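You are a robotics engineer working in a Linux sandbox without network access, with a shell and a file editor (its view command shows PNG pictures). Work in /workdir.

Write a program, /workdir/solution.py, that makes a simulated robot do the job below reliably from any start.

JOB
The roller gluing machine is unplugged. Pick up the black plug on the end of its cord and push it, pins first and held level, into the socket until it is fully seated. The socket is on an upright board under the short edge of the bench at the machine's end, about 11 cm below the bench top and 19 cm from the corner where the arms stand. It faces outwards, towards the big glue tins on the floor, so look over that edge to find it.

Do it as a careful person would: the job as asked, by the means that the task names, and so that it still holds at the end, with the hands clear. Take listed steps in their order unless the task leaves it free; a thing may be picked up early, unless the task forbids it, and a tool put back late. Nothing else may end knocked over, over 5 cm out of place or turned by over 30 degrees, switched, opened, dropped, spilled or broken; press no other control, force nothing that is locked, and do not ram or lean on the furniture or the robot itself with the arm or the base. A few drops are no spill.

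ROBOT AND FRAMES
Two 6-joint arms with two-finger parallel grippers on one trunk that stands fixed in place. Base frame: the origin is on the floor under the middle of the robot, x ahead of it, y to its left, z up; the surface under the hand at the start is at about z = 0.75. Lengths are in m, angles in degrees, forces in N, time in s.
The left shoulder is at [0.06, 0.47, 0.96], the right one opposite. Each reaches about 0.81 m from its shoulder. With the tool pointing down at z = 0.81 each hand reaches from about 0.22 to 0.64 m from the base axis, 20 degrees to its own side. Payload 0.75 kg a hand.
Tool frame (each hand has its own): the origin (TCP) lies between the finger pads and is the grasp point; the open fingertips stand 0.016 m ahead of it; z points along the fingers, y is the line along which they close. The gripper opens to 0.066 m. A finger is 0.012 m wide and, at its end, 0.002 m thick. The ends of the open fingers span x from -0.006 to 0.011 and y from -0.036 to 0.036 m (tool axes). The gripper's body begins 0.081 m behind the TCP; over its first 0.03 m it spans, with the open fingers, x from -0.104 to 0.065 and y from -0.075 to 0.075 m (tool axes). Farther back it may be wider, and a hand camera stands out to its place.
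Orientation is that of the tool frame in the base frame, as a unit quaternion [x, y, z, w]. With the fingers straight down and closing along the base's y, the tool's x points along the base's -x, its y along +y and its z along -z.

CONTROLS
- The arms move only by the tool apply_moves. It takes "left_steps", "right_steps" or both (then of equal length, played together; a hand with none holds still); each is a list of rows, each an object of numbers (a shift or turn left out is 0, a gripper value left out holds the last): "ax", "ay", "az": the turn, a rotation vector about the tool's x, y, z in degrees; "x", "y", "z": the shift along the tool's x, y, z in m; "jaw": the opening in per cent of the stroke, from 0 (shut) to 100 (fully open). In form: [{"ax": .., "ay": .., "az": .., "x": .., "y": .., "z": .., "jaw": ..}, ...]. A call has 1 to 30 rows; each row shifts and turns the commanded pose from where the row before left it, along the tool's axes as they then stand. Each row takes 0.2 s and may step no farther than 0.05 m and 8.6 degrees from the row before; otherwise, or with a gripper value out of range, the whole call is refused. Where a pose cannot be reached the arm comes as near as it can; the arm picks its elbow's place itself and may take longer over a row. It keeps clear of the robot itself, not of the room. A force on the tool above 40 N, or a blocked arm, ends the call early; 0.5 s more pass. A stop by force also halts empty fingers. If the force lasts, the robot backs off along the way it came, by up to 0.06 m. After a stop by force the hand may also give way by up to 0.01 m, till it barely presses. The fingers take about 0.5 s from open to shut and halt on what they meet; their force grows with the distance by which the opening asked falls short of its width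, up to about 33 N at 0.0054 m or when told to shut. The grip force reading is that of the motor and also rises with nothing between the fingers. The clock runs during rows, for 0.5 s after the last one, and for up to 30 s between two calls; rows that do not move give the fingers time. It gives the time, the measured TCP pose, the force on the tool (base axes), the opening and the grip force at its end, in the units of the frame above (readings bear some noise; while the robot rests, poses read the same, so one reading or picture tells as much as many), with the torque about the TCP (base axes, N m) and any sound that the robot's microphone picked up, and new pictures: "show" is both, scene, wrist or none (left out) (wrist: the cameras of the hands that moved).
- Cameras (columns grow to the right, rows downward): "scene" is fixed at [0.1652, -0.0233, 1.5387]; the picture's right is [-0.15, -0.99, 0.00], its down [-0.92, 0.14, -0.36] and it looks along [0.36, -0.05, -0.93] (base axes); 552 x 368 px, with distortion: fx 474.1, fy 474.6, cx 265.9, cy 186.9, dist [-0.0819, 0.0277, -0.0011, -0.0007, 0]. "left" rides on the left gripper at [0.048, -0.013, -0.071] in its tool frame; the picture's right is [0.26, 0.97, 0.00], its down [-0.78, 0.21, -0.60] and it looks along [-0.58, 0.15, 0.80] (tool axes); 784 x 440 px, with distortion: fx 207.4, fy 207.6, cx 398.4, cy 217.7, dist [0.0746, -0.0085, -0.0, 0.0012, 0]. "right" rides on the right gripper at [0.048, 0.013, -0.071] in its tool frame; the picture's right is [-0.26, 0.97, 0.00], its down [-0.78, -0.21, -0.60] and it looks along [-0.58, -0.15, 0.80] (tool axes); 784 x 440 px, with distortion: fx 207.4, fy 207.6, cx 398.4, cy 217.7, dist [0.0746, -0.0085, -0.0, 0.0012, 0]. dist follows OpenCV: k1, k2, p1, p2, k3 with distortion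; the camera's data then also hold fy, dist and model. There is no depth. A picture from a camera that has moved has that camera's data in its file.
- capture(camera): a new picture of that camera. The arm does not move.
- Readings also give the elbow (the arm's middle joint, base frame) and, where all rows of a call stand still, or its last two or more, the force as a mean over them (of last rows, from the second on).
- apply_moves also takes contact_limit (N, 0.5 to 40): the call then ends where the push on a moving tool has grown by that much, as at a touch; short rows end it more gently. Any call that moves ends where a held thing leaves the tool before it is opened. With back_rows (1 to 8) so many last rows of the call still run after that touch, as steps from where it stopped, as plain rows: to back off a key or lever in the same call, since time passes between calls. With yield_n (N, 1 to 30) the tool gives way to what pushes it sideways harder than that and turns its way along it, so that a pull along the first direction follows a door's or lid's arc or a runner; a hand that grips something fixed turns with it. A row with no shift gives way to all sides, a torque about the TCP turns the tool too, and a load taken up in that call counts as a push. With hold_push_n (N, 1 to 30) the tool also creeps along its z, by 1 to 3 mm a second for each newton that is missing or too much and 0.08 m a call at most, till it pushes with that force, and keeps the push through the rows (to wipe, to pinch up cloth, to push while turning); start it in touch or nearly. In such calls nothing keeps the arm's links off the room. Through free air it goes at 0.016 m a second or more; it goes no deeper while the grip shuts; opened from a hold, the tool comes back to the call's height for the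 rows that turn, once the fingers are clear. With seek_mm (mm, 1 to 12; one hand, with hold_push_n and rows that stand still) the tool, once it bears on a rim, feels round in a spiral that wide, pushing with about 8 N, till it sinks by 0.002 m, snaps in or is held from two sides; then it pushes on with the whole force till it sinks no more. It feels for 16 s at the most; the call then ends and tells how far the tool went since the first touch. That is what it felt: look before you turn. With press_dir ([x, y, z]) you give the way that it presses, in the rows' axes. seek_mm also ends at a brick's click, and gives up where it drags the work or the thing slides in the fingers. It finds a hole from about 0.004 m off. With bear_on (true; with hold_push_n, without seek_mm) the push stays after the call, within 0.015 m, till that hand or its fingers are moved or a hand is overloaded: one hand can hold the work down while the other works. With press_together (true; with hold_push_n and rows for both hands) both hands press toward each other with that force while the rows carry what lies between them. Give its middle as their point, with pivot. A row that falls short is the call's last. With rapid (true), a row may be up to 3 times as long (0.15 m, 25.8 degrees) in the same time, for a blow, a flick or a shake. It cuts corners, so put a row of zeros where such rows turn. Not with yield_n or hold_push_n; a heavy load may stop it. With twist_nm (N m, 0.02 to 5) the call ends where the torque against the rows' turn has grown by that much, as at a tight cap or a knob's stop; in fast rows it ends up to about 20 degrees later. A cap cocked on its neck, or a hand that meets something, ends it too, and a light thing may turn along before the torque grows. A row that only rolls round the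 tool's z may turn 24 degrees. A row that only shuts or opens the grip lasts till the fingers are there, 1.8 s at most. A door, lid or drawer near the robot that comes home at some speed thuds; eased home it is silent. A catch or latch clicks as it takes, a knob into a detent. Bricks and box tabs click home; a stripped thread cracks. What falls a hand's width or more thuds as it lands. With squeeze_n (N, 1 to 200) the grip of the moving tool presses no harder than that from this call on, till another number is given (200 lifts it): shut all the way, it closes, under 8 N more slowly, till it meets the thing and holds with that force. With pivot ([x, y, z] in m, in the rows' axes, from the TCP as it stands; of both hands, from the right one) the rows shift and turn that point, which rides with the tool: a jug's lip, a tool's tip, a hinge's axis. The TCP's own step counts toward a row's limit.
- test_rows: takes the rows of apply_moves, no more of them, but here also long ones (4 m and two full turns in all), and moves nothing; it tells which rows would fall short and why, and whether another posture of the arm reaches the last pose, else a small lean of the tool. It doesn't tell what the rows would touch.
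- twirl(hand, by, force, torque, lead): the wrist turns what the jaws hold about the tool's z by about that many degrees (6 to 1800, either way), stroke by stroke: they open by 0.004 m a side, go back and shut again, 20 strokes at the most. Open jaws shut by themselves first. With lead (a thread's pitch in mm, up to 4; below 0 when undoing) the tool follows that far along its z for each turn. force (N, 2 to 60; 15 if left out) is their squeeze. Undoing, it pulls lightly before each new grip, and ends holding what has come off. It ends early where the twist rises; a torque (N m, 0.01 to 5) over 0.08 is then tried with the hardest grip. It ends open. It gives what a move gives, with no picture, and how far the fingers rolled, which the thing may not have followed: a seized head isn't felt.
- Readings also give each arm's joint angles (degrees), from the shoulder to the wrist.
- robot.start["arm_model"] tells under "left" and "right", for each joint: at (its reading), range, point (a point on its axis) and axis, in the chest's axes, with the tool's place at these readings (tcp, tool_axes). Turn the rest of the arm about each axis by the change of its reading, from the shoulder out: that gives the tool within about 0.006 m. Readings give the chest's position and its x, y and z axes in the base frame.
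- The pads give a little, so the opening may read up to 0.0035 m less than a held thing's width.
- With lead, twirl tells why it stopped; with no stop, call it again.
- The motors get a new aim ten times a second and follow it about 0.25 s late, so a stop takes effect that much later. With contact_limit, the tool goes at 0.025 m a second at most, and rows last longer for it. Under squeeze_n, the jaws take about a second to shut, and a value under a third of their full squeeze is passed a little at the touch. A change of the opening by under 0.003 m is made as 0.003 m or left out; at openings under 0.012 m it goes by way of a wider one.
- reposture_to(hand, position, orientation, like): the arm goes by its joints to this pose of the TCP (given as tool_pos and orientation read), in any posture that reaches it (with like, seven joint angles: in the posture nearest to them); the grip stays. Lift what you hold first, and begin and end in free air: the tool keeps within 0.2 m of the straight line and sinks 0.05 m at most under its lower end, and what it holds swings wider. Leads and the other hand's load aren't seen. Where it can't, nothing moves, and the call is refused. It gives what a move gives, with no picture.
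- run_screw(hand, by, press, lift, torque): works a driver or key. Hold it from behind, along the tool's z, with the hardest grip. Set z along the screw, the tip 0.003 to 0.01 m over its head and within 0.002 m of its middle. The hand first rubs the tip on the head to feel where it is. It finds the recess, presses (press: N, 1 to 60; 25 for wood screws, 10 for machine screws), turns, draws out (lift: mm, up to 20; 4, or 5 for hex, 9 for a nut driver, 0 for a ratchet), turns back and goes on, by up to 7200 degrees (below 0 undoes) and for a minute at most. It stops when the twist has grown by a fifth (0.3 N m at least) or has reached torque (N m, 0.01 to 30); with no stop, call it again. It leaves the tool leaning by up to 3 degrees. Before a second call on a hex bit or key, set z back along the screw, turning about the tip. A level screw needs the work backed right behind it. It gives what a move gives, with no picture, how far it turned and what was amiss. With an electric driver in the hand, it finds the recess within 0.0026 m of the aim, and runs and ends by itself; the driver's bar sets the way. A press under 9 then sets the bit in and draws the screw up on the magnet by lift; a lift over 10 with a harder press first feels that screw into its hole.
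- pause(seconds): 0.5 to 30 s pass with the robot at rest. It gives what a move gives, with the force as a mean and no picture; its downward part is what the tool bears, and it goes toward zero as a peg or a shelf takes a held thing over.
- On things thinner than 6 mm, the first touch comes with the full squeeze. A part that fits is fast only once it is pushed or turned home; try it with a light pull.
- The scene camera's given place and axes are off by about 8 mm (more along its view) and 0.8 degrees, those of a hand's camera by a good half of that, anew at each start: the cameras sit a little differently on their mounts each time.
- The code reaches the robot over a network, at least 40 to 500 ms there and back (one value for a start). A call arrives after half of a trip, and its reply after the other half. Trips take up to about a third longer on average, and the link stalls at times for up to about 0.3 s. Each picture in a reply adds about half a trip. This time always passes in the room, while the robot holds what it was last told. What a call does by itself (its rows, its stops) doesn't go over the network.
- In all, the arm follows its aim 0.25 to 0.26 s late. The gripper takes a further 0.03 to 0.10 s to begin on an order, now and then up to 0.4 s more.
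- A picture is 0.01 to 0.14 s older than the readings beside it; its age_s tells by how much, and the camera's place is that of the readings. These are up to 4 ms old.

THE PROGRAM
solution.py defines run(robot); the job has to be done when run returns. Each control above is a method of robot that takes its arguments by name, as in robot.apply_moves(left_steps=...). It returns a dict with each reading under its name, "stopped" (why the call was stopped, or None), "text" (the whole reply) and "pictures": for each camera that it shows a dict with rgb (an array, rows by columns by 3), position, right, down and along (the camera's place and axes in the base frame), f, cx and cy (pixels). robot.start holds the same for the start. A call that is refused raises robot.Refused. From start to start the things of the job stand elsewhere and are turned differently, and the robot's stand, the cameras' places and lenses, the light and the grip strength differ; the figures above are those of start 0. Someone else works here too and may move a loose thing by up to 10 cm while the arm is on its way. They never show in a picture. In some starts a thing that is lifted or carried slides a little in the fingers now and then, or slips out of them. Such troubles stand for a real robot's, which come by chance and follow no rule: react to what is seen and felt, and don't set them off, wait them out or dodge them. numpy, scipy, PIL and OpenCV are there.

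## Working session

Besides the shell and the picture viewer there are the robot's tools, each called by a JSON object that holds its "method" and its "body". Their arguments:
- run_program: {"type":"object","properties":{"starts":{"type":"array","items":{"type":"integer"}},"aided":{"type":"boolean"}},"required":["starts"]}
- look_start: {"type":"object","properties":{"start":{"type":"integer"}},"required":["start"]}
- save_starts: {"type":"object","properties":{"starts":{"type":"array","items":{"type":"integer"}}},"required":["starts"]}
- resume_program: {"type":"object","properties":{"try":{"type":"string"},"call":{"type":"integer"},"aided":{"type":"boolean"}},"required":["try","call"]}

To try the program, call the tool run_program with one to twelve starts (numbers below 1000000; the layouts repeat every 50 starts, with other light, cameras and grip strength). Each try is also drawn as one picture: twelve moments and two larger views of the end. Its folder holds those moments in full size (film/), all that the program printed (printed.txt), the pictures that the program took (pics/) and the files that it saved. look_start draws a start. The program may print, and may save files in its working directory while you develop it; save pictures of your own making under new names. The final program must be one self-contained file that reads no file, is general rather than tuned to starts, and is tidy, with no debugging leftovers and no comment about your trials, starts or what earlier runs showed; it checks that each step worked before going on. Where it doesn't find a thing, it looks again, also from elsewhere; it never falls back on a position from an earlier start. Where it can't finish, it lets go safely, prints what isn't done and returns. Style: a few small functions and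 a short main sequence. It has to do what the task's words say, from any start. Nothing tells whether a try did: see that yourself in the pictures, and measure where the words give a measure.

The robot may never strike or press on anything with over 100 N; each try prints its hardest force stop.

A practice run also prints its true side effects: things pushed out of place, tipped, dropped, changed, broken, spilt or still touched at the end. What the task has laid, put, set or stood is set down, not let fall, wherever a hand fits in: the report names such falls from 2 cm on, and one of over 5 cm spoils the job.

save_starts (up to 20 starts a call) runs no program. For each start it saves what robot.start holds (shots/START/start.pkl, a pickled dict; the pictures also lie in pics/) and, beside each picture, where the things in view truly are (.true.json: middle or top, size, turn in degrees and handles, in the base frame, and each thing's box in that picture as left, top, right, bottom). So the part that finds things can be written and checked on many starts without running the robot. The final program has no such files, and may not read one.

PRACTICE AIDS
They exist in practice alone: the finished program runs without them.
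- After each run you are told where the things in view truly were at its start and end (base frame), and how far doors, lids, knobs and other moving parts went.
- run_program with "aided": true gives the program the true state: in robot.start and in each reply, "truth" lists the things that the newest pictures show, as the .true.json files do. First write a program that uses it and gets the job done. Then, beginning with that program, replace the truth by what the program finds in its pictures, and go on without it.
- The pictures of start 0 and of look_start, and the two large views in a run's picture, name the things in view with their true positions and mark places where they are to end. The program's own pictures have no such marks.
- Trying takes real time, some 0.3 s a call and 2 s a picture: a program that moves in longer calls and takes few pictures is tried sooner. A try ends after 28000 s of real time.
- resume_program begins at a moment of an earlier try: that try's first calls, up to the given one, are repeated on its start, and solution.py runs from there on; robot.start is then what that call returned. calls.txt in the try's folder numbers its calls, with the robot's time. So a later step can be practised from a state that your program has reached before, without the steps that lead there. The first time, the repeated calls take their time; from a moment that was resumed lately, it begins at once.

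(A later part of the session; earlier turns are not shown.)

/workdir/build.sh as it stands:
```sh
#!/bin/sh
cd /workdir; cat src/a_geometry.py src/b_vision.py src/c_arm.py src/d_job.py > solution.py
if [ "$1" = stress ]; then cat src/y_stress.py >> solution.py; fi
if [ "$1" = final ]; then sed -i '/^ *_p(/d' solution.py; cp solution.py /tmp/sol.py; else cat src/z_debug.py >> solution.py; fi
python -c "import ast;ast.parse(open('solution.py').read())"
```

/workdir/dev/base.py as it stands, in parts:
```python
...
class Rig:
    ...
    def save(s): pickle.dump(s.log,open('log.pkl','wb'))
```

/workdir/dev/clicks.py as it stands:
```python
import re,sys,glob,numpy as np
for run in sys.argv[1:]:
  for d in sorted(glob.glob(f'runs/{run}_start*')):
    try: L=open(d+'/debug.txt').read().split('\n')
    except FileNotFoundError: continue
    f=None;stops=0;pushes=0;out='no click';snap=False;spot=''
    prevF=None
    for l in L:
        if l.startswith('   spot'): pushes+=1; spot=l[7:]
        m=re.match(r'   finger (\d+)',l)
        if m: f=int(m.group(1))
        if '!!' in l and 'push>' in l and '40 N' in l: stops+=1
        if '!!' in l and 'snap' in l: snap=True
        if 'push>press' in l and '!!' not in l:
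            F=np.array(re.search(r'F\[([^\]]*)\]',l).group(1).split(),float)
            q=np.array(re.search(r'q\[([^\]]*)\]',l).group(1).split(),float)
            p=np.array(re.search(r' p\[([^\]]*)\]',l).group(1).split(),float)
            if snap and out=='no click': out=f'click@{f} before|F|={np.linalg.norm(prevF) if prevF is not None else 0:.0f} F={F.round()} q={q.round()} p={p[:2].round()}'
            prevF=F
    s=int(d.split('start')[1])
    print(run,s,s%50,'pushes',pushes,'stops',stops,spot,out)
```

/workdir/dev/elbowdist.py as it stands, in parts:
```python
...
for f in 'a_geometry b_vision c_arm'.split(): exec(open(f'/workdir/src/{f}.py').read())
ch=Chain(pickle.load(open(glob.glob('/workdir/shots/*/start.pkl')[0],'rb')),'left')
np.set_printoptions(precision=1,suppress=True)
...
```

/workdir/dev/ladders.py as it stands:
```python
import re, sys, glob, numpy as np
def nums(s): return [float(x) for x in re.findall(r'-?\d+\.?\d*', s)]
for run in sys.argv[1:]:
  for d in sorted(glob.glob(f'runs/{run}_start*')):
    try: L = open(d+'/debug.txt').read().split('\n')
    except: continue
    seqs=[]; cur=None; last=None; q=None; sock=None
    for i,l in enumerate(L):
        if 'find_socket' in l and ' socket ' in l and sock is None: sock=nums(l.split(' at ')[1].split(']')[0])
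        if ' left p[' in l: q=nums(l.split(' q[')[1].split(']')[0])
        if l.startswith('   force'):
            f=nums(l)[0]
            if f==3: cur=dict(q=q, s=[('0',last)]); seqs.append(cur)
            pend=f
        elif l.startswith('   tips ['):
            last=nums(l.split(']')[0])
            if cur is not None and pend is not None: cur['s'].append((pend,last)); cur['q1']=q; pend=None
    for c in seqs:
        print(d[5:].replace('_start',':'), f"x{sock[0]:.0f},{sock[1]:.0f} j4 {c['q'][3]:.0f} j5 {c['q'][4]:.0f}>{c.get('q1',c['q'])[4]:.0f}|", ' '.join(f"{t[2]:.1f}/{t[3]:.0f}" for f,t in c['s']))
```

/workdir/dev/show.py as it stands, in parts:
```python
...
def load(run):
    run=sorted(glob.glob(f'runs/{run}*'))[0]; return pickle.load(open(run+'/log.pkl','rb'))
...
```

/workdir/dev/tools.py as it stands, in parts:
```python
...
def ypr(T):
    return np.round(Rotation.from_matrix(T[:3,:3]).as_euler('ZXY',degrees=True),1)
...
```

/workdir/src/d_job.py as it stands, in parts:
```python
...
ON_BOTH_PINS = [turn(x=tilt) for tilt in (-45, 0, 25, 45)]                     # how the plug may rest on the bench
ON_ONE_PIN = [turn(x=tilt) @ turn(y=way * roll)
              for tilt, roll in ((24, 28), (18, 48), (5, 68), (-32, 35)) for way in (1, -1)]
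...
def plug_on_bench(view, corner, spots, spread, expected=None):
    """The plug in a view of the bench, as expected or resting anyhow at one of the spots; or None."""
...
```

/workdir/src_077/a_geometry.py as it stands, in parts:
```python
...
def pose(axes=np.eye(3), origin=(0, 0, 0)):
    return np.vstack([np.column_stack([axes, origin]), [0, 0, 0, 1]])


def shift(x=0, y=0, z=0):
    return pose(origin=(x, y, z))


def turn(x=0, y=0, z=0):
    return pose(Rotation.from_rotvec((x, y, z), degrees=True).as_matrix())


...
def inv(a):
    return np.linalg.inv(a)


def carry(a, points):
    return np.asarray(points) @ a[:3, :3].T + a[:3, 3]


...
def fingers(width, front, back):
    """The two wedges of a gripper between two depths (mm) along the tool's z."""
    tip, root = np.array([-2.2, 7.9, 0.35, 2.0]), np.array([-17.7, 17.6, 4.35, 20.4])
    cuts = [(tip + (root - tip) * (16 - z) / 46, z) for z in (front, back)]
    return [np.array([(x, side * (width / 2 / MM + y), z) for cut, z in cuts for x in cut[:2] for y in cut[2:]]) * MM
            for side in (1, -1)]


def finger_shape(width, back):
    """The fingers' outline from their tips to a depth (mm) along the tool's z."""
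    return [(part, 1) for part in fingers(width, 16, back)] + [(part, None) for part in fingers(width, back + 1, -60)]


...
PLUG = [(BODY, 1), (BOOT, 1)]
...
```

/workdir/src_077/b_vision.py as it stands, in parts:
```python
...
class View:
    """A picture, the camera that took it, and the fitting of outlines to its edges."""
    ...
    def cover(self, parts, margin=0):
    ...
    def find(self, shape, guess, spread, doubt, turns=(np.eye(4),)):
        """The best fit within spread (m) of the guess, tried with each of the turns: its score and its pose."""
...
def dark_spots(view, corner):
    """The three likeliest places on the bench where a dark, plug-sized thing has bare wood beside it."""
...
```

```bash
cd /workdir && python dev/clicks.py 078; python dev/ladders.py 078
```

```text
078 624 24 pushes 1 stops 0  [ 0. -0.] click@20 before|F|=30 F=[-6. 28. 16.] q=[  42.   61.   82.  101.   11. -136.] p=[477.  47.]
078 625 25 pushes 1 stops 0  [ 0. -0.] click@17 before|F|=27 F=[-7. 28. 14.] q=[  45.   58.   90.  125.   15. -156.] p=[429.  36.]
078 626 26 pushes 1 stops 0  [ 0. -0.] click@20 before|F|=28 F=[-7. 28. 12.] q=[  37.   59.   90.  110.   16. -145.] p=[475.  88.]
078 627 27 pushes 2 stops 0  [-0. -0.] click@17 before|F|=25 F=[-6. 22. 13.] q=[ 45.  67.  69.  70.  11. -98.] p=[486.  -3.]
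078 628 28 pushes 1 stops 0  [ 0. -0.] click@20 before|F|=32 F=[-6. 28. 10.] q=[  40.   55.  101.  133.   18. -172.] p=[427. 104.]
078 629 29 pushes 2 stops 0  [-4.  -5.8] click@30 before|F|=27 F=[-12.  15.  14.] q=[ 45.  70.  64.  31.   1. -57.] p=[526.   0.]
078 630 30 pushes 1 stops 0  [ 0. -0.] click@20 before|F|=30 F=[-3. 26. 15.] q=[  42.   62.   82.  104.   10. -139.] p=[476.  44.]
078 631 31 pushes 1 stops 0  [-0. -0.] click@20 before|F|=26 F=[-4. 25. 17.] q=[  46.   66.   70.   74.    9. -105.] p=[477. -10.]
078 632 32 pushes 2 stops 0  [-0. -0.] click@17 before|F|=22 F=[-8. 23. 12.] q=[  38.   67.   69.   69.   14. -105.] p=[530.  46.]
078 633 33 pushes 1 stops 0  [-0. -0.] click@20 before|F|=27 F=[-9. 24. 12.] q=[ 37.  66.  68.  62.  16. -96.] p=[539.  49.]
078 639 39 pushes 1 stops 0  [ 0. -0.] click@20 before|F|=34 F=[-6. 29. 15.] q=[  45.   57.   92.  129.   12. -159.] p=[436.  55.]
078 689 39 pushes 1 stops 0  [ 0. -0.] click@20 before|F|=33 F=[-5. 33. 16.] q=[  44.   57.   91.  122.   11. -152.] p=[440.  54.]
078:624 x483,12 j4 112 j5 13>15| -0.5/-0 -2.5/0 -4.9/2 -6.5/1 -7.2/1 -7.9/1 -9.4/1
078:625 x423,4 j4 124 j5 17>21| -1.4/0 -2.2/1 -5.1/3 -6.7/2 -8.7/1 -11.1/1
078:626 x467,57 j4 109 j5 18>18| -1.4/1 -3.7/1 -5.4/1 -7.9/0 -11.8/0
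078:627 x497,-40 j4 94 j5 20>20| -0.6/1 -2.4/1 -4.0/2 -5.6/0 -6.8/0 -8.4/1 -10.3/1
078:628 x442,64 j4 138 j5 20>20| -2.0/0 -3.7/1 -5.8/0 -8.6/-0 -10.9/-0
078:629 x552,-35 j4 61 j5 4>2| -1.8/3 -3.3/3 -4.8/2 -5.1/2 -6.6/2 -8.5/2 -9.9/1
078:630 x469,11 j4 91 j5 18>20| -0.1/0 -1.8/0 -2.6/1 -4.6/2 -7.2/-0 -8.8/-1 -10.9/-0
078:631 x473,-44 j4 81 j5 12>12| -1.5/-1 -3.0/0 -3.7/2 -4.7/1 -5.6/1 -7.1/1 -9.1/0
078:632 x535,14 j4 90 j5 26>26| 0.4/1 -1.3/1 -2.1/2 -4.7/2 -6.9/0 -7.8/0 -8.7/0 -10.2/0
078:633 x548,14 j4 64 j5 19>19| -1.0/0 -2.9/1 -4.7/1 -6.8/1 -7.2/1 -9.1/1
078:639 x452,13 j4 120 j5 18>19| -1.3/-1 -2.6/0 -3.7/1 -6.0/1 -7.5/1 -8.4/0 -11.0/0
078:689 x452,14 j4 108 j5 13>14| -1.4/0 -2.1/0 -2.5/0 -3.8/1 -5.8/0 -9.4/0
```

```bash
cd /workdir && cp -r src src_078 && ./build.sh final && cp solution.py solution_final_079.py.bak && wc -l solution.py && awk 'length>120' solution.py | wc -l && grep -n "_p(\|_depth\|_grip(\|truth\|open(\|debug\|import " solution.py | grep -v "body_grip\|boot_grip\|direct_grip"; python - <<'E'
import ast,re,collections
src=open('/workdir/solution.py').read()
t=ast.parse(src)
loads=collections.Counter(n.id for n in ast.walk(t) if isinstance(n,ast.Name) and isinstance(n.ctx,ast.Load))
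attrs=collections.Counter(n.attr for n in ast.walk(t) if isinstance(n,ast.Attribute) and isinstance(n.ctx,ast.Load))
for n in ast.walk(t):
    if isinstance(n,(ast.FunctionDef,ast.ClassDef)) and not loads[n.name] and not attrs[n.name] and n.name not in('run','__init__'): print('unused def',n.name)
    if isinstance(n,ast.Name) and isinstance(n.ctx,ast.Store) and not loads[n.id] and n.id!='_': print('unused name',n.id,n.lineno)
    if isinstance(n,ast.Attribute) and isinstance(n.ctx,ast.Store) and not attrs[n.attr]: print('unused attr',n.attr)
for f in ast.walk(t):
    if isinstance(f,ast.FunctionDef):
        l={n.id for n in ast.walk(f) if isinstance(n,ast.Name) and isinstance(n.ctx,ast.Load)}
        for a in f.args.args:
            if a.arg not in l and a.arg!='self': print('unused arg',f.name,a.arg)
        for n in ast.walk(f):
            if isinstance(n,ast.Name) and isinstance(n.ctx,ast.Store) and n.id not in l and n.id!='_': print('unused local',f.name,n.id)
print([ (f.name,f.end_lineno-f.lineno+1) for f in ast.walk(t) if isinstance(f,ast.FunctionDef) and f.end_lineno-f.lineno>20])
E
md5sum solution.py
```

```text
1001 solution.py
0
7:import itertools
9:import cv2
10:import numpy as np
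11:from scipy.optimize import least_squares
12:from scipy.spatial.transform import Rotation
[('outline', 24), ('fit', 25)]
801bed3d4729dfddb39efcd42a6eaabc  solution.py
```

{"method": "run_program", "body": {"starts": [634,635,636,637,638]}}

```text
start 634: the program ran to its end; ended at 337 s after 155 calls; force stops 0; side effects: none; picture: runs/079_start634/film.png
truly, at the start (base frame, m): roller gluing machine plug middle [0.436, -0.042, 0.771], turned -11.0 degrees; socket middle [0.48, -0.002, 0.64], turned -180.0 degrees; wooden mallet middle [0.745, -0.316, 0.804], turned 151.0 degrees; tangle of rubber bands middle [0.665, -0.12, 0.769], turned 105.0 degrees; tangle of rubber bands middle [0.687, -0.203, 0.769], turned 105.0 degrees; white work tray middle [0.615, -0.385, 0.765], turned 90.0 degrees; rubber band tin middle [0.716, -0.194, 0.769], turned 105.0 degrees; tangle of rubber bands middle [0.709, -0.284, 0.769], turned 105.0 degrees; tangle of rubber bands middle [0.723, -0.105, 0.769], turned 105.0 degrees; tangle of rubber bands middle [0.745, -0.187, 0.769], turned 105.0 degrees; roller gluing machine cord middle [0.61, -0.002, 0.65]; tangle of rubber bands middle [0.767, -0.269, 0.769], turned 105.0 degrees
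truly, at the end (base frame, m): roller gluing machine plug middle [0.48, 0.012, 0.64], turned 0.0 degrees; socket middle [0.48, -0.002, 0.64], turned -180.0 degrees; tangle of rubber bands middle [0.665, -0.12, 0.769], turned 105.0 degrees; roller gluing machine cord middle [0.68, -0.011, 0.556]; tangle of rubber bands middle [0.723, -0.105, 0.769], turned 105.0 degrees; white work tray middle [0.615, -0.385, 0.765], turned 90.0 degrees; batch card middle [0.602, -0.57, 0.759], turned 99.0 degrees; glued block of batch cards middle [0.598, -0.575, 0.755], turned 92.0 degrees; wooden mallet middle [0.745, -0.316, 0.804], turned 151.0 degrees; tangle of rubber bands middle [0.687, -0.203, 0.769], turned 105.0 degrees; rubber band tin middle [0.716, -0.194, 0.769], turned 105.0 degrees; rubber stamp middle [0.595, -0.7, 0.79], turned 90.0 degrees; tangle of rubber bands middle [0.745, -0.187, 0.769], turned 105.0 degrees
truly, parts that move: roller head turns from 0 (shut) to 9 (open) degrees: -0 at the start, -0 to -0 on the way, -0 at the end; power knob turns from 0 (shut) to 90 (open) degrees: 0 at the start, 0 to 0 on the way, 0 at the end
Once more: the plug had to be put within better reach.
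Once more: the plug is not where it was.
Once more: the plug is not where it was.
The plug is seated in the socket.

start 635: the program ran to its end; ended at 142 s after 82 calls; force stops 0; side effects: none; picture: runs/079_start635/film.png
truly, at the start (base frame, m): roller gluing machine plug middle [0.463, -0.051, 0.769], turned 13.0 degrees; socket middle [0.48, 0.048, 0.64], turned -180.0 degrees; wooden mallet middle [0.744, -0.266, 0.804], turned 151.0 degrees; tangle of rubber bands middle [0.665, -0.07, 0.769], turned 105.0 degrees; roller gluing machine cord middle [0.655, 0.04, 0.669]; tangle of rubber bands middle [0.723, -0.055, 0.769], turned 105.0 degrees; tangle of rubber bands middle [0.687, -0.154, 0.769], turned 105.0 degrees
truly, at the end (base frame, m): roller gluing machine plug middle [0.48, 0.062, 0.64], turned 1.0 degrees; socket middle [0.48, 0.048, 0.64], turned -180.0 degrees; tangle of rubber bands middle [0.665, -0.07, 0.769], turned 105.0 degrees; roller gluing machine cord middle [0.703, 0.038, 0.563]; tangle of rubber bands middle [0.723, -0.055, 0.769], turned 105.0 degrees; batch card middle [0.602, -0.52, 0.759], turned 99.0 degrees; glued block of batch cards middle [0.598, -0.525, 0.755], turned 92.0 degrees; white work tray middle [0.615, -0.335, 0.765], turned 90.0 degrees; rubber stamp middle [0.595, -0.65, 0.79], turned 90.0 degrees; tangle of rubber bands middle [0.687, -0.154, 0.769], turned 105.0 degrees; rubber band tin middle [0.716, -0.145, 0.769], turned 105.0 degrees; tangle of rubber bands middle [0.745, -0.137, 0.769], turned 105.0 degrees; wooden mallet middle [0.744, -0.266, 0.804], turned 151.0 degrees
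The plug is seated in the socket.

start 636: the program ran to its end; ended at 203 s after 97 calls; force stops 0; side effects: none; picture: runs/079_start636/film.png
truly, at the start (base frame, m): roller gluing machine plug middle [0.415, -0.125, 0.771], turned 162.0 degrees; socket middle [0.43, -0.002, 0.64], turned -180.0 degrees; wooden mallet middle [0.695, -0.316, 0.804], turned 151.0 degrees; white work tray middle [0.565, -0.385, 0.765], turned 90.0 degrees; tangle of rubber bands middle [0.615, -0.12, 0.769], turned 105.0 degrees; tangle of rubber bands middle [0.637, -0.203, 0.769], turned 105.0 degrees; tangle of rubber bands middle [0.659, -0.284, 0.769], turned 105.0 degrees; rubber band tin middle [0.666, -0.194, 0.769], turned 105.0 degrees; tangle of rubber bands middle [0.673, -0.105, 0.769], turned 105.0 degrees; tangle of rubber bands middle [0.695, -0.187, 0.769], turned 105.0 degrees; tangle of rubber bands middle [0.717, -0.269, 0.769], turned 105.0 degrees; glue pot lid middle [0.72, -0.408, 0.834], turned 90.0 degrees
truly, at the end (base frame, m): roller gluing machine plug middle [0.43, 0.012, 0.64], turned -1.0 degrees; socket middle [0.43, -0.002, 0.64], turned -180.0 degrees; tangle of rubber bands middle [0.615, -0.12, 0.769], turned 105.0 degrees; roller gluing machine cord middle [0.65, -0.01, 0.574]; white work tray middle [0.565, -0.385, 0.765], turned 90.0 degrees; batch card middle [0.552, -0.57, 0.759], turned 99.0 degrees; glued block of batch cards middle [0.548, -0.575, 0.755], turned 92.0 degrees; tangle of rubber bands middle [0.673, -0.105, 0.769], turned 105.0 degrees; wooden mallet middle [0.695, -0.316, 0.804], turned 151.0 degrees; rubber stamp middle [0.545, -0.7, 0.79], turned 90.0 degrees; tangle of rubber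 bands middle [0.637, -0.203, 0.769], turned 105.0 degrees; yellow pull ring middle [0.672, -0.459, 0.752], turned 98.0 degrees; rubber band tin middle [0.666, -0.194, 0.769], turned 105.0 degrees; glue pot lid middle [0.72, -0.408, 0.834], turned 90.0 degrees; tangle of rubber bands middle [0.659, -0.284, 0.769], turned 105.0 degrees; tangle of rubber bands middle [0.695, -0.187, 0.769], turned 105.0 degrees
The plug is seated in the socket.

start 637: the program ran to its end; ended at 163 s after 84 calls; force stops 0; side effects: none; picture: runs/079_start637/film.png
truly, at the start (base frame, m): roller gluing machine plug middle [0.582, -0.006, 0.771], turned 119.0 degrees; socket middle [0.53, 0.048, 0.64], turned -180.0 degrees
truly, at the end (base frame, m): roller gluing machine plug middle [0.53, 0.063, 0.64], turned -1.0 degrees; socket middle [0.53, 0.048, 0.64], turned -180.0 degrees; tangle of rubber bands middle [0.715, -0.07, 0.769], turned 105.0 degrees; roller gluing machine cord middle [0.755, 0.034, 0.571]; tangle of rubber bands middle [0.773, -0.055, 0.769], turned 105.0 degrees; tangle of rubber bands middle [0.737, -0.154, 0.769], turned 105.0 degrees; batch card middle [0.652, -0.52, 0.759], turned 99.0 degrees; glued block of batch cards middle [0.648, -0.525, 0.755], turned 92.0 degrees; rubber band tin middle [0.766, -0.145, 0.769], turned 105.0 degrees; white work tray middle [0.665, -0.335, 0.765], turned 90.0 degrees; rubber stamp middle [0.645, -0.65, 0.79], turned 90.0 degrees; wooden mallet middle [0.794, -0.266, 0.804], turned 151.0 degrees
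The plug is seated in the socket.

start 638: the program ran to its end; ended at 127 s after 80 calls; force stops 0; side effects: none; picture: runs/079_start638/film.png
truly, at the start (base frame, m): roller gluing machine plug middle [0.495, -0.105, 0.77], turned 35.0 degrees; socket middle [0.48, 0.048, 0.64], turned -180.0 degrees; wooden mallet middle [0.744, -0.266, 0.804], turned 151.0 degrees
truly, at the end (base frame, m): roller gluing machine plug middle [0.48, 0.062, 0.64], turned 0.0 degrees; socket middle [0.48, 0.048, 0.64], turned -180.0 degrees; roller gluing machine cord middle [0.704, 0.068, 0.581]; tangle of rubber bands middle [0.665, -0.07, 0.769], turned 105.0 degrees; batch card middle [0.602, -0.52, 0.759], turned 99.0 degrees; glued block of batch cards middle [0.598, -0.525, 0.755], turned 92.0 degrees; white work tray middle [0.615, -0.335, 0.765], turned 90.0 degrees; rubber stamp middle [0.595, -0.65, 0.79], turned 90.0 degrees; tangle of rubber bands middle [0.687, -0.154, 0.769], turned 105.0 degrees; rubber band tin middle [0.716, -0.145, 0.769], turned 105.0 degrees; wooden mallet middle [0.744, -0.266, 0.804], turned 151.0 degrees
The plug is seated in the socket.
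```

View /workdir/runs/079_start634/film.png

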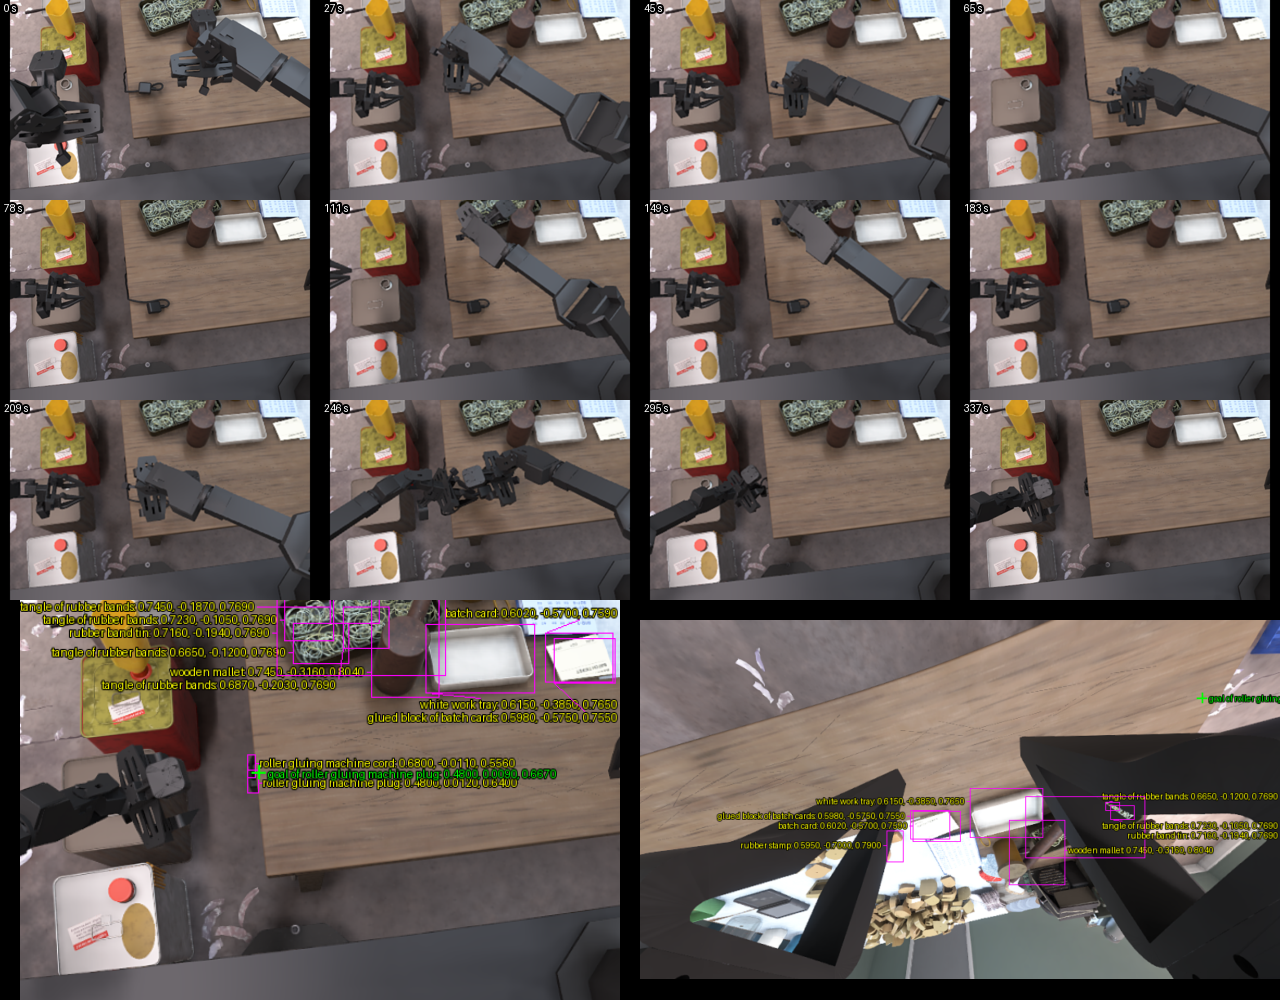

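```bash
cd /workdir && ls runs/079_start634/pics | grep png | head -60 | tr '\n' ' '; head -c 1500 runs/079_start634/calls.txt
```

```text
000_left.png 000_right.png 000_scene.png 004_left.png 005_scene.png 007_right.png 011_right.png 014_right.png 041_left.png 043_scene.png 045_right.png 049_right.png 065_left.png 066_scene.png 068_right.png 072_right.png 087_left.png 088_scene.png 090_right.png 093_right.png 097_right.png 099_right.png 108_left.png 111_left.png 113_left.png 120_left.png 125_left.png 129_left.png 132_left.png 134_left.png 136_left.png 139_left.png 141_left.png 143_left.png 145_left.png 147_left.png 149_left.png 151_left.png 154_left.png 156_left.png 158_left.png 160_left.png 162_left.png 164_left.png 170_left.png 172_left.png 183_left.png 1 2.5 s apply_moves
2 7.5 s apply_moves
3 8.4 s apply_moves
4 9.8 s capture
5 13.7 s apply_moves
6 14.7 s apply_moves
7 27.3 s apply_moves
8 29.0 s apply_moves
9 29.9 s apply_moves
10 34.5 s apply_moves
11 35.5 s apply_moves
12 37.5 s apply_moves
13 38.6 s apply_moves
14 39.9 s apply_moves
15 41.5 s apply_moves
16 42.9 s apply_moves
17 44.0 s apply_moves
18 45.1 s apply_moves
19 46.3 s apply_moves
20 48.3 s apply_moves
21 50.9 s apply_moves
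22 52.4 s apply_moves
23 54.0 s apply_moves
24 55.4 s apply_moves
25 59.8 s apply_moves
26 61.8 s apply_moves
27 63.4 s apply_moves
28 65.4 s apply_moves
29 66.8 s apply_moves
30 70.6 s apply_moves
31 75.5 s apply_moves
32 76.5 s apply_moves
33 77.6 s capture
34 81.2 s apply_moves
35 82.1 s apply_moves
36 95.6 s apply_moves
37 97.4 s apply_moves
38 98.3 s apply_moves
39 105.7 s apply_moves
40 108.3 s apply_moves
41 109.8 s apply_moves
42 111.5 s apply_moves
43 112.9 s apply_moves
44 117.3 s apply_moves
45 118.6 s apply_moves
46 120.4 s apply_moves
47 122.3 s apply_moves
48 125.7 s apply_moves
49 130.5 s apply_moves
50 131.5 s apply_moves
51 132.6 s capture
52 136.2 s apply_moves
53 137.1 s apply_moves
54 149.2 s apply_moves
55 151.0 s apply_moves
56 151.9 s apply_moves
57 158.9 s apply_moves
58 161.4 s apply_moves
59 163.0 s apply_moves
60 164.6 s apply_moves
61 166.1 s apply_moves
62 170.5 s apply_moves
63 171.9 s apply_moves
64 173.7 s apply_moves
65 175.2 s apply_moves
66 178.6 s apply_moves
67 183.4 s apply_moves
68 184.3 s apply_moves
```

```bash
cd /workdir && python - <<'E'
from PIL import Image
d='runs/079_start634/pics/'
names=['043_scene','045_right','049_right','066_scene','068_right','072_right','088_scene','090_right','093_right']
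W=Image.new('RGB',(552+784*2,440*3))
for i,n in enumerate(names):
    im=Image.open(d+n+'.png'); W.paste(im,([0,552,552+784][i%3],440*(i//3)))
W.save('/tmp/a.png')
E
ls dev; cat runs/079_start634/pics/045_right.json
```

```text
arm.py
base.py
boots.py
brief.sh
calib2.py
cands
cands.py
carry.py
cases
cases.py
clear.py
clicks.py
col.py
cords.py
cordtest.py
crop.py
crossing.py
depth.py
descent.py
direct.py
e10.py
e11.py
e12.py
e13.py
e2.py
e3.py
e4.py
e5.py
e6.py
e7.py
e8.py
e9.py
ed.py
edge.py
edge2.py
edge3.py
elbowdist.py
entries.py
far.py
finder.py
fp.py
geom.py
grips.py
grips2.py
hand.py
hsearch.py
ins.sh
insp2.py
kin.py
ladders.py
lags.py
landed.py
lastpics.py
meet.py
meet2.py
mont.py
mounts.pkl
offer.py
pic.py
picks.sh
pressq.py
push.sh
push2.sh
push3.py
reach.py
reach2.py
reach3.py
release.py
resume.py
rules.pkl
rules.py
rules2.py
runs_stat.py
seq.py
seq2.py
shapefit.py
show.py
sides.py
socktrack.py
spots.py
stiff.py
stress.sh
survey.py
survey2.py
sweep.py
sweep2.py
sweep3.py
takes.py
tipshow.py
tools.py
torq.py
track.py
widths.py
yaws.py
zoom.py
{"position": [0.2868, -0.1846, 0.9331], "right": [-0.5122, 0.8546, 0.0852], "down": [0.5197, 0.2295, 0.8229], "along": [0.6838, 0.4657, -0.5618], "f": 207.4, "cx": 398.4, "cy": 217.7, "fy": 207.6, "dist": [0.0746, -0.0085, -0.0, 0.0012, 0], "model": "radial", "age_s": 0.067}
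```

View /tmp/a.png

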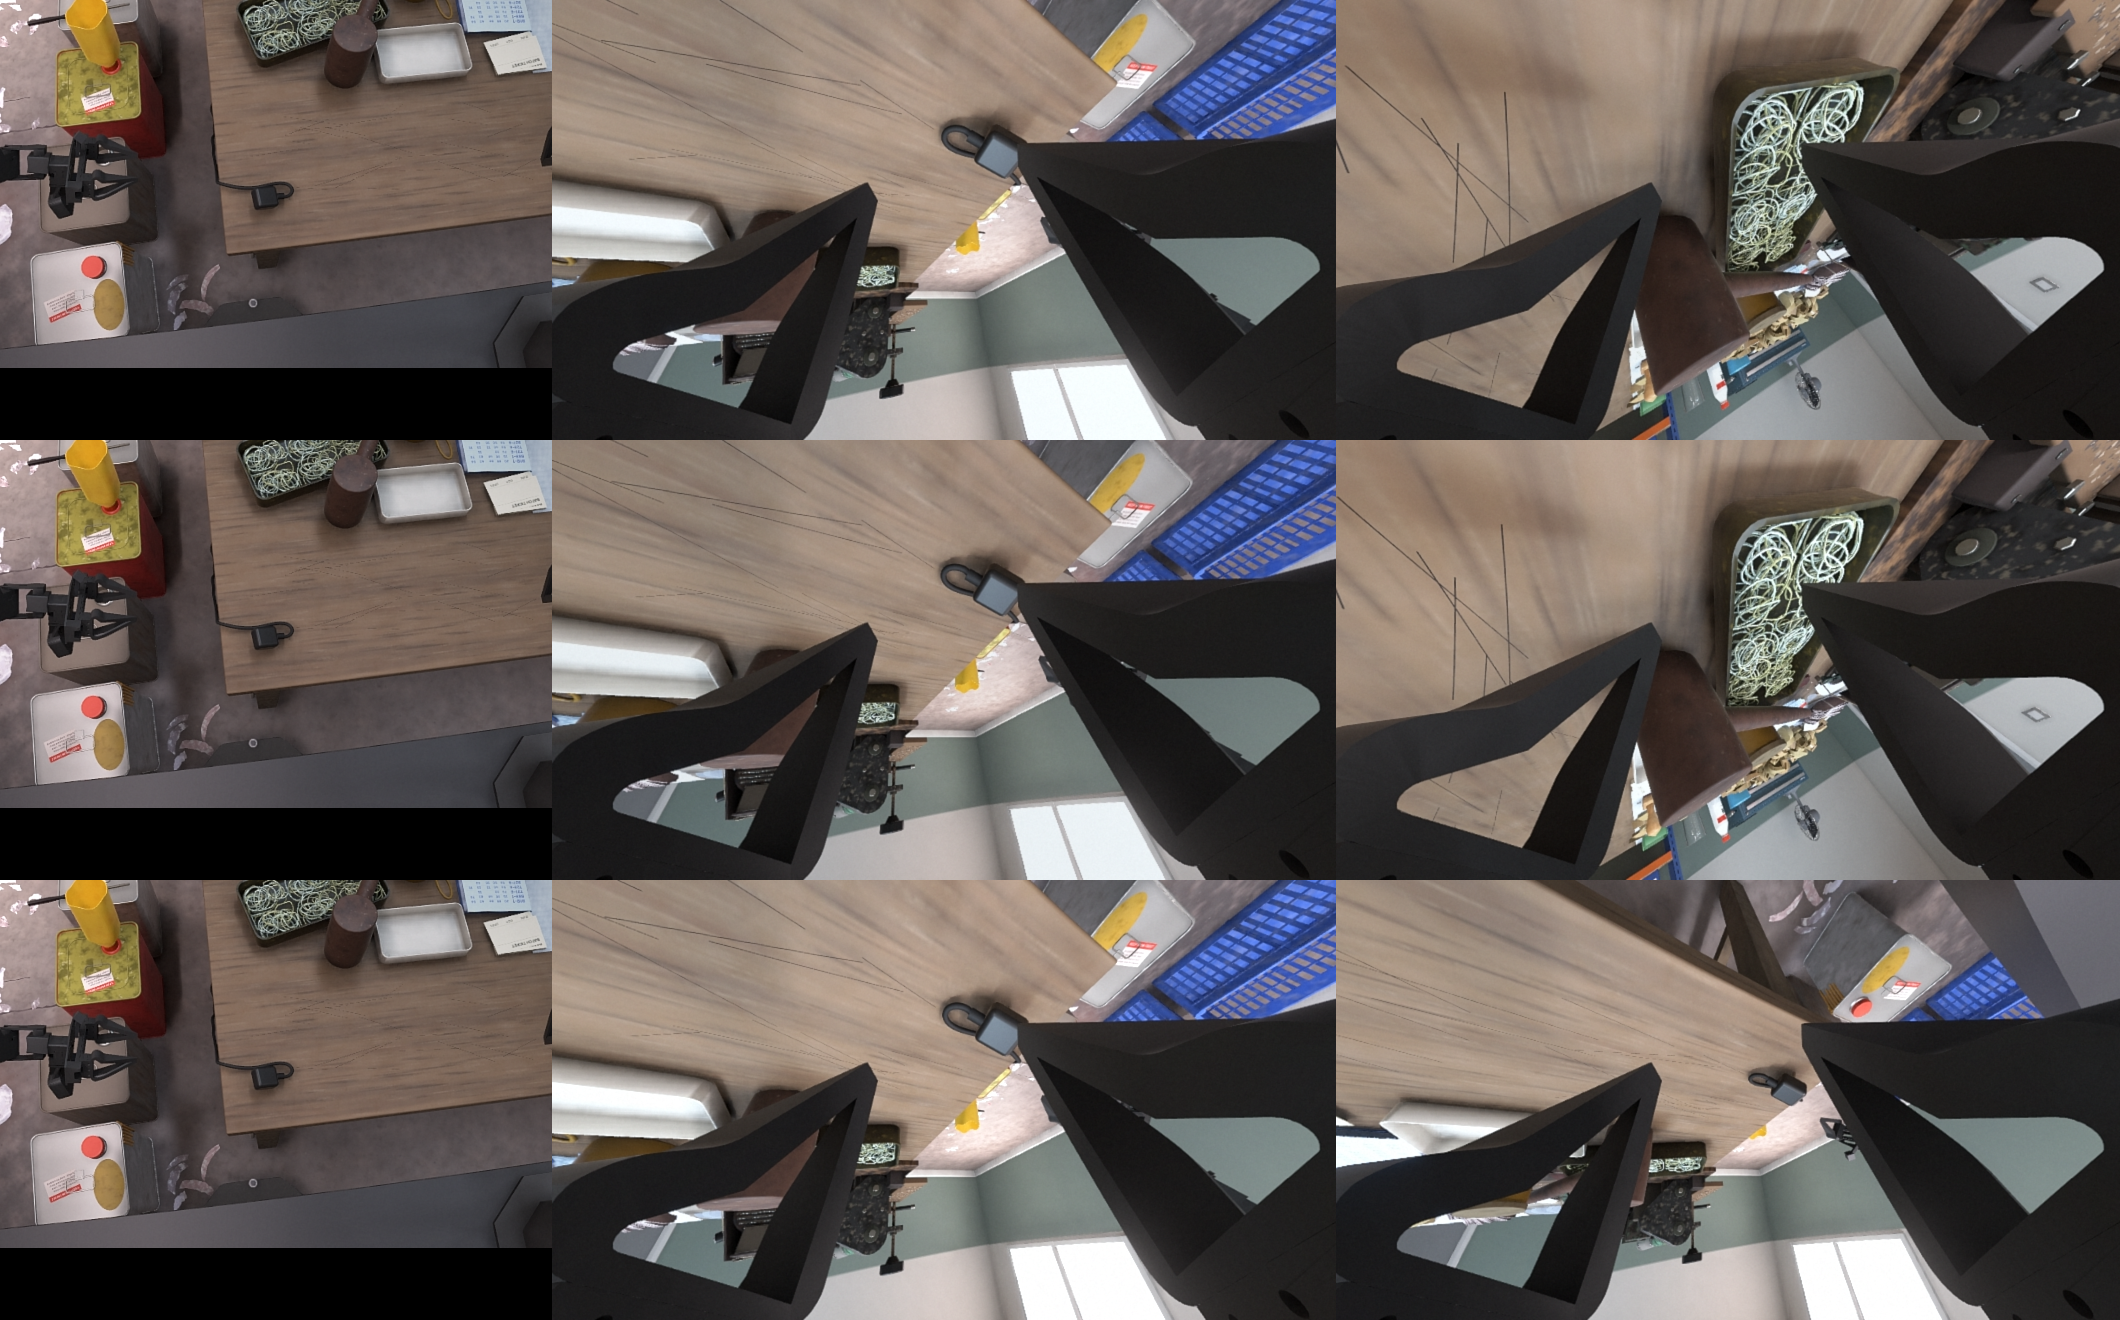

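```bash
cd /workdir && cat dev/finder.py dev/survey2.py dev/base.py | head -150; ls dev/cases | head; cat src/z_debug.py
```

```text
"""Replays the finder on dev/cases; prints the cases where a step is off."""
exec(open('dev/pic.py').read())
import os,time
from multiprocessing import Pool
def view(e):
    v=View(e['picture'],e['place']); v.hidden=np.unpackbits(e['hidden'])[:v.grey.size].reshape(v.grey.shape); return v
def err(c,p):
    if p is None: return 999
    t=c['scene'][0]['truth']
    if t:
        if np.linalg.norm(p[:2,3]-t['centre'][:2])>0.05: return 888
        tilt=np.degrees(np.arccos(p[2,2]))
        return round(max(min(abs((h-t['yaw']+180)%360-180) for h in (heading(p,0),ypr(p)[0])),abs(tilt-t['tilt'])))
    if not c['hovers'] or c['hovers'][-1]['score']<0.7: return -1
    r=c['hovers'][-1]['at']
    return 888 if np.linalg.norm((p-r)[:2,3])>0.05 else round(np.linalg.norm(between(r,p)[3:]))
def job(f):
    c=pickle.load(open(f,'rb')); corner=c['socket'][:2,3]-(0.19,0); t0=time.process_time()
    s=view(c['scene'][0]); seen=plug_on_bench(s,corner,dark_spots(s,corner),0.008)
    h=view(c['surveys'][0]); p=plug_on_bench(h,corner,dark_spots(h,corner),0.025,seen); P=[seen,p]
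    if c['hovers'] and p is not None: P.append(plug_on_bench(view(c['hovers'][0]),corner,[p[:3,3]],0.012,p))
    t=c['scene'][0]['truth']
    return c['name'],[err(c,q) for q in P],[None if q is None else ypr(q).round() for q in P],t and (t['yaw'],t['tilt']),round(time.process_time()-t0)
if __name__=='__main__':
    cv2.setNumThreads(1); E=[]
    with Pool(2) as P:
        for r in P.imap(job,[f for a in sys.argv[1:] for f in sorted(glob.glob(f'dev/cases/{a}*'))]):
            E.append(r)
            if max(r[1])>18 or os.environ.get('ALL'): print(*r,flush=True)
    for k in range(3):
        e=np.array([r[1][k] for r in E if len(r[1])>k and r[1][k]>=0]); print(k,len(e),'median',np.median(e),'>18:',(e>18).sum())
    print('time',np.mean([r[-1] for r in E]))
import sys,time
exec(open('dev/show.py').read().split("if __name__")[0])
from multiprocessing import Pool
R3=[turn(x=t) for t in (-45,0,28)]
R5=R3+[turn(x=25)@turn(y=r) for r in (30,-30)]
ypr=lambda T: np.round(Rotation.from_matrix(T[:3,:3]).as_euler('ZXY',degrees=True))
def pob(view,corner,spread,rests,expected=None,mode=0):
    turns=[turn(z=yaw)@r for yaw in range(0,360,20) for r in rests]
    fits=[view.find(PLUG,shift(*spot),spread,(15,4,10),turns) for spot in dark_spots(view,corner)[:3]]
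    out=[]
    for m in mode:
        f=list(fits)
        if expected is not None:
            if m==0: s,p=view.find(PLUG,expected,0.03,(8,8,8))
            else: s,p=view.find(PLUG,shift(*expected[:3,3])@turn(z=heading(expected)),0.03,(8,8,8),rests)
            f.append((s+0.05,p))
        s,p=best(f)
        out.append(None if s<0.55 else p@turn(z=180*(p[2,1]>np.sin(np.radians(37)))))
    return out
def job(d):
    try: L=pickle.load(open(d+'/log.pkl','rb'))
    except: return []
    res=[];sc=hd=None;sock=None
    for i,e in enumerate(L):
        if e['name']=='socket' and 'find_socket' in e['who']: sock=e['at']
        if 'plug_on_bench' in e['who']:
            if e['picture']['rgb'].shape[1]==552: sc=e;hd=None
            else: hd=e
        if 'pick_up>follow' in e['who'] and e['args'][0][0]<0.015 and hd is not None and e['score']>0.65:
            corner=sock[:2,3]-(0.19,0); vs,vh=view(sc),view(hd); o=[]
            a=pob(vs,corner,0.008,R3,mode=[0])[0]; o+=pob(vh,corner,0.025,R3,a,[0])
            b=pob(vs,corner,0.008,R5,mode=[0])[0]; o+=pob(vh,corner,0.025,R5,b,[0,1]); o+=pob(vh,corner,0.025,R5,a,[0])
            err=[999 if p is None else round(np.linalg.norm(between(e['at'],p)[3:])) for p in o]
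            res.append((d[5:],i,ypr(e['at']),err)); hd=None
    return res
if __name__=='__main__':
    cv2.setNumThreads(1)
    ds=[d for n in sys.argv[1:] for d in sorted(glob.glob(f'runs/{n}*'))]
    with Pool(2) as P:
        A=[r for rs in P.map(job,ds,1) for r in rs]
    for r in A:
        if max(r[3])>12: print(*r)
    E=np.array([r[3] for r in A]); print(len(A),(E>12).sum(0),(E>25).sum(0),np.median(E,0))
import numpy as np, pickle
from scipy.spatial.transform import Rotation as Rot
np.set_printoptions(precision=4,suppress=True,linewidth=200)
def pose(r,h):
    return np.array(r[h+'_tool_pos']), Rot.from_quat(r[h+'_orientation']).as_matrix()
def rot(v): return Rot.from_rotvec(v,degrees=True).as_matrix()
def rows_to(p0,R0,p1,R1,step=0.04,turn=7.5,jaw=None):
    rv=Rot.from_matrix(R0.T@R1).as_rotvec()
    n=int(max(1,np.ceil(np.linalg.norm(p1-p0)/step),np.ceil(np.degrees(np.linalg.norm(rv))/turn)))
    rows=[];R=R0
    for i in range(n):
        d=R.T@(p1-p0)/n; a=np.degrees(rv/n)
        row=dict(x=d[0],y=d[1],z=d[2],ax=a[0],ay=a[1],az=a[2])
        if jaw is not None: row['jaw']=jaw
        rows.append({k:float(v) for k,v in row.items()}); R=R@Rot.from_rotvec(rv/n).as_matrix()
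    return rows
def frame(z,x):
    z=np.array(z,float);z/=np.linalg.norm(z);x=np.array(x,float);x-=z*(x@z);x/=np.linalg.norm(x)
    return np.c_[x,np.cross(z,x),z]
class Rig:
    def __init__(s,robot):
        s.robot=robot; s.r=robot.start; s.log=[]; s.truth={}
        s.note(s.r,'start')
    def note(s,r,tag):
        s.r=r
        for t in r.get('truth',[]) or []: s.truth[t['name']]=t
        s.log.append((tag,r))
    def pose(s,h): return pose(s.r,h)
    def rows(s,h,rows,tag='',**k):
        r=s.robot.apply_moves(**{h+'_steps':rows},**k); s.note(r,tag); return r
    def go(s,h,p,R,tag='',fix=1,step=0.04,jaw=None,show='none',**k):
        p=np.array(p,float)
        for i in range(fix+1):
            rows=rows_to(*s.pose(h),p,R,step=step,jaw=jaw)
            while len(rows)>29:
                s.rows(h,rows[:29]); rows=rows[29:]
            r=s.rows(h,rows+[{}],tag,show=show if i==fix else 'none',**k)
            pm,Rm=s.pose(h)
            print(tag,h,i,'err',np.round((pm-p)*1000,1),np.round(Rot.from_matrix(Rm@R.T).as_rotvec(degrees=True),1),r['stopped'],r[h+'_joint angles'],r[h+'_force'])
            if r['stopped']: break
        return r
    def plug(s):
        t=s.truth['roller gluing machine plug']; return np.array(t['centre']),t['yaw'],t['tilt']
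    def save(s): pickle.dump(s.log,open('log.pkl','wb'))
036_start13_4.pkl
036_start26_4.pkl
037_start109_4.pkl
037_start59_4.pkl
037_start79_4.pkl
037_start9_4.pkl
038_start17_4.pkl
038_start229_4.pkl
038_start9_4.pkl
039_start109_4.pkl


# ======== DEBUG (not part of the final program)
import pickle, sys, time, traceback
np.set_printoptions(precision=1, suppress=True, linewidth=220)
_F = open('debug.txt', 'w')
def _p(*a): print(*a, file=_F, flush=True)
LOG = []; STATE = dict(calls=0, truth={}, n=0, t=0)
def _ypr(T): return np.round(Rotation.from_matrix(T[:3,:3]).as_euler('ZXY',degrees=True),1)
def _grip(g):
    z = g[:3, 2]; return f"lean {np.degrees(np.arcsin(-z[1])):.0f} side {np.degrees(np.arctan2(-z[0], -z[2])):.0f} flip {np.sign(g[1, 0]):.0f}"
def _tr():
    t = STATE['truth'].get('roller gluing machine plug')
    return '' if t is None else f"T{np.round(np.array(t['centre'])*1000)} y{t['yaw']} t{t['tilt']}"
def _depth():
    t, s = STATE['truth'].get('roller gluing machine plug'), STATE['truth'].get('socket')
    return '' if not (t and s) else f"T{(t['centre'][1]-s['centre'][1])*1000-33:.0f}/{t['tilt']}"
def _checkpoint(arm, *more):
    pickle.dump(dict(call=STATE['calls'], arm={k: v for k, v in vars(arm).items() if k not in ('robot', 'reply')}, more=more), open(f"ckpt{STATE['calls']}.pkl", 'wb'))
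class _Spy:
    def __init__(s, robot):
        s._r = robot; s.start = robot.start; s.Refused = robot.Refused; s._see(robot.start)
    def _see(s, r):
        STATE['t'] = r.get('time_s') or STATE['t']
        for t in r.get('truth') or []: STATE['truth'][t['name']] = t
    def __getattr__(s, name):
        def f(**k):
            r = getattr(s._r, name)(**k); STATE['calls'] += 1; s._see(r); STATE['reply'] = r
            if r['stopped'] or 'out of reach' in r['text'] or r.get('heard'):
                _p('  !!', STATE['calls'], _who(), r['stopped'], r.get('heard'), [l[:150] for l in r['text'].split('\n') if 'reach' in l])
            return r
        return f
def _who():
    return '>'.join(f.name for f in traceback.extract_stack() if f.filename == traceback.extract_stack()[-1].filename and f.name not in ('run','_run','f','_who','_find','_drive','_look','<listcomp>','<genexpr>'))
_find0, _drive0, _look0, _run = View.find, Arm.drive, Arm.look, run
def _find(self, shape, guess, *a, **k):
    t0 = time.process_time(); score, at = _find0(self, shape, guess, *a, **k)
    name = 'socket' if shape[0][0] is SOCKET[0][0] else 'plug' if shape[0][0] is BODY else 'tips'
    d = between(guess, at) * ([1000] * 3 + [1] * 3)
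    _p(f"c{STATE['calls']} t{STATE['t']:.0f} #{len(LOG)} {_who()} {name} {score:.2f} at {at[:3,3]*1000} {_ypr(at)} d {d} ({time.process_time()-t0:.1f}s)", _tr() if name == 'plug' else '')
    LOG.append(dict(name=name, who=_who(), picture=self._pic, place=self.place.copy(), hidden=np.packbits(self.hidden > 0), shape=shape, guess=guess, args=(a, k), at=at, score=score, call=STATE['calls'], truth=dict(STATE['truth']), reply={k: v for k, v in STATE['reply'].items() if k != 'pictures'}))
    return score, at
_init0 = View.__init__
def _init(self, picture, *a): _init0(self, picture, *a); self._pic = picture
def _drive(self, aims, **k):
    ok = _drive0(self, aims, **k); r = self.reply
    if k.get("show") is None: _p(f"  c{STATE['calls']} {_who()} {self.side} p{self.tool[:3,3]*1000} q{self.joints} lag{self.sent-self.joints} w{self.width*1000:.1f} F{np.array(r.get(self.side+'_mean force') or r[self.side+'_force'])}", k or '')
    return ok
View.find, Arm.drive, View.__init__ = _find, _drive, _init
def run(robot):
    try: _run(_Spy(robot))
    except Exception: _p(traceback.format_exc()); print(traceback.format_exc()[-300:])
    pickle.dump(LOG, open('log.pkl', 'wb'))
```

```bash
cd /workdir && cat dev/pic.py dev/cases.py; cat > dev/e14.py <<'E'
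exec(open('dev/pic.py').read())
import json
from PIL import Image
d='runs/079_start634/pics/'
def pic(n):
    p=json.load(open(d+n+'.json')); p['rgb']=np.array(Image.open(d+n+'.png').convert('RGB')); return p
st=pickle.load(open(glob.glob('shots/*/start.pkl')[0],'rb'))
corner=np.array([0.29,0.01])
for sc,h in (('043_scene','045_right'),('066_scene','068_right'),('088_scene','090_right')):
    s=View(pic(sc)); sp=dark_spots(s,corner); seen=plug_on_bench(s,corner,sp,0.008)
    print('scene',sp.round(3).tolist(),seen[:3,3].round(3),ypr(seen))
    v=View(pic(h))
    cam=pose(np.column_stack([[-0.26,0.97,0],[-0.78,-0.21,-0.60],[-0.58,-0.15,0.80]]),(0.048,0.013,-0.071)); cam[:3,:3]=Rotation.from_matrix(cam[:3,:3]).as_matrix()
    tool=v.place@inv(cam)
    sc_,t=v.find(finger_shape(0.066,-20),tool,0.018,(0.3,0.3,0.3)); v.place=tool@inv(t)@v.place
    v.hidden=v.cover([carry(tool,p) for p in fingers(0.066,16,-60)],3)
    spots=dark_spots(v,corner); print(' hand',round(sc_,2),spots.round(3).tolist())
    turns = [turn(z=yaw) @ stance for yaw in range(0, 360, 20) for stance in ON_BOTH_PINS + ON_ONE_PIN]
    for q in spots:
        a,b=v.find(PLUG,shift(*q),0.025,(15,6,10),turns); print('   ',round(a,2),b[:3,3].round(3),ypr(b))
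    a,b=v.find(PLUG,seen,0.025,(8,8,8)); print('   exp',round(a,2),b[:3,3].round(3),ypr(b))
E
python dev/e14.py
```

```text
exec(open('dev/tools.py').read())
def _p(*a): pass
exec(open('src/d_job.py').read())
from PIL import Image
def pic(f):
    j=json.load(open(f.replace('.png','')+'.json')); j['rgb']=np.array(Image.open(f.replace('.png','')+'.png').convert('RGB')); return j
def tile(v,at,label='',W=390,r=0.05):
    far=np.linalg.norm(at[:3,3]-v.place[:3,3]); h=r/far*v.lens[0,0]
    return draw(v,[(PLUG,at,(0,255,0)),([(p,1) for p in PINS]+[(BODY,None)],at,(0,0,255))],half=(h,h*0.8),k=W/2/h,text=label)
"""Collects (scene, surveys, hovers, truth) from debug logs into dev/cases/*.pkl"""
import sys,os
exec(open('dev/show.py').read().split("if __name__")[0])
os.makedirs('dev/cases',exist_ok=True)
for d in [d for n in sys.argv[1:] for d in sorted(glob.glob(f'runs/{n}_*'))]:
    try: L=pickle.load(open(d+'/log.pkl','rb'))
    except Exception: continue
    cases=[];sock=None;last=None
    for i,e in enumerate(L):
        if e['name']=='socket' and 'find_socket' in e['who'] and e['score']>0.6: sock=e['at']
        if e['name']!='plug' or not ('find_plug' in e['who'] or 'pick_up' in e['who']): continue
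        new=e['picture'] is not last; last=e['picture']
        k={q:e[q] for q in ('picture','place','hidden','at','score')}; k['truth']=e['truth'].get('roller gluing machine plug')
        kind='scene' if e['picture']['rgb'].shape[1]==552 else 'surveys' if 'find_plug' in e['who'] else 'hovers'
        if kind=='scene' and (not cases or cases[-1]['scene'][0]['picture'] is not e['picture']): cases.append(dict(name=f'{d[5:]}_{i}',socket=sock,scene=[k],surveys=[],hovers=[]))
        elif kind!='scene' and cases:
            c=cases[-1][kind]
            if not c or c[-1]['picture'] is not e['picture']: c.append(k)
            elif k['score']>c[-1]['score']: c[-1]=k
    for c in cases: pickle.dump(c,open(f"dev/cases/{c['name']}.pkl",'wb'))Traceback (most recent call last):
  File "/workdir/dev/e14.py", line 11, in <module>
    print('scene',sp.round(3).tolist(),seen[:3,3].round(3),ypr(seen))
                                       ~~~~^^^^^^
TypeError: 'NoneType' object is not subscriptable
```

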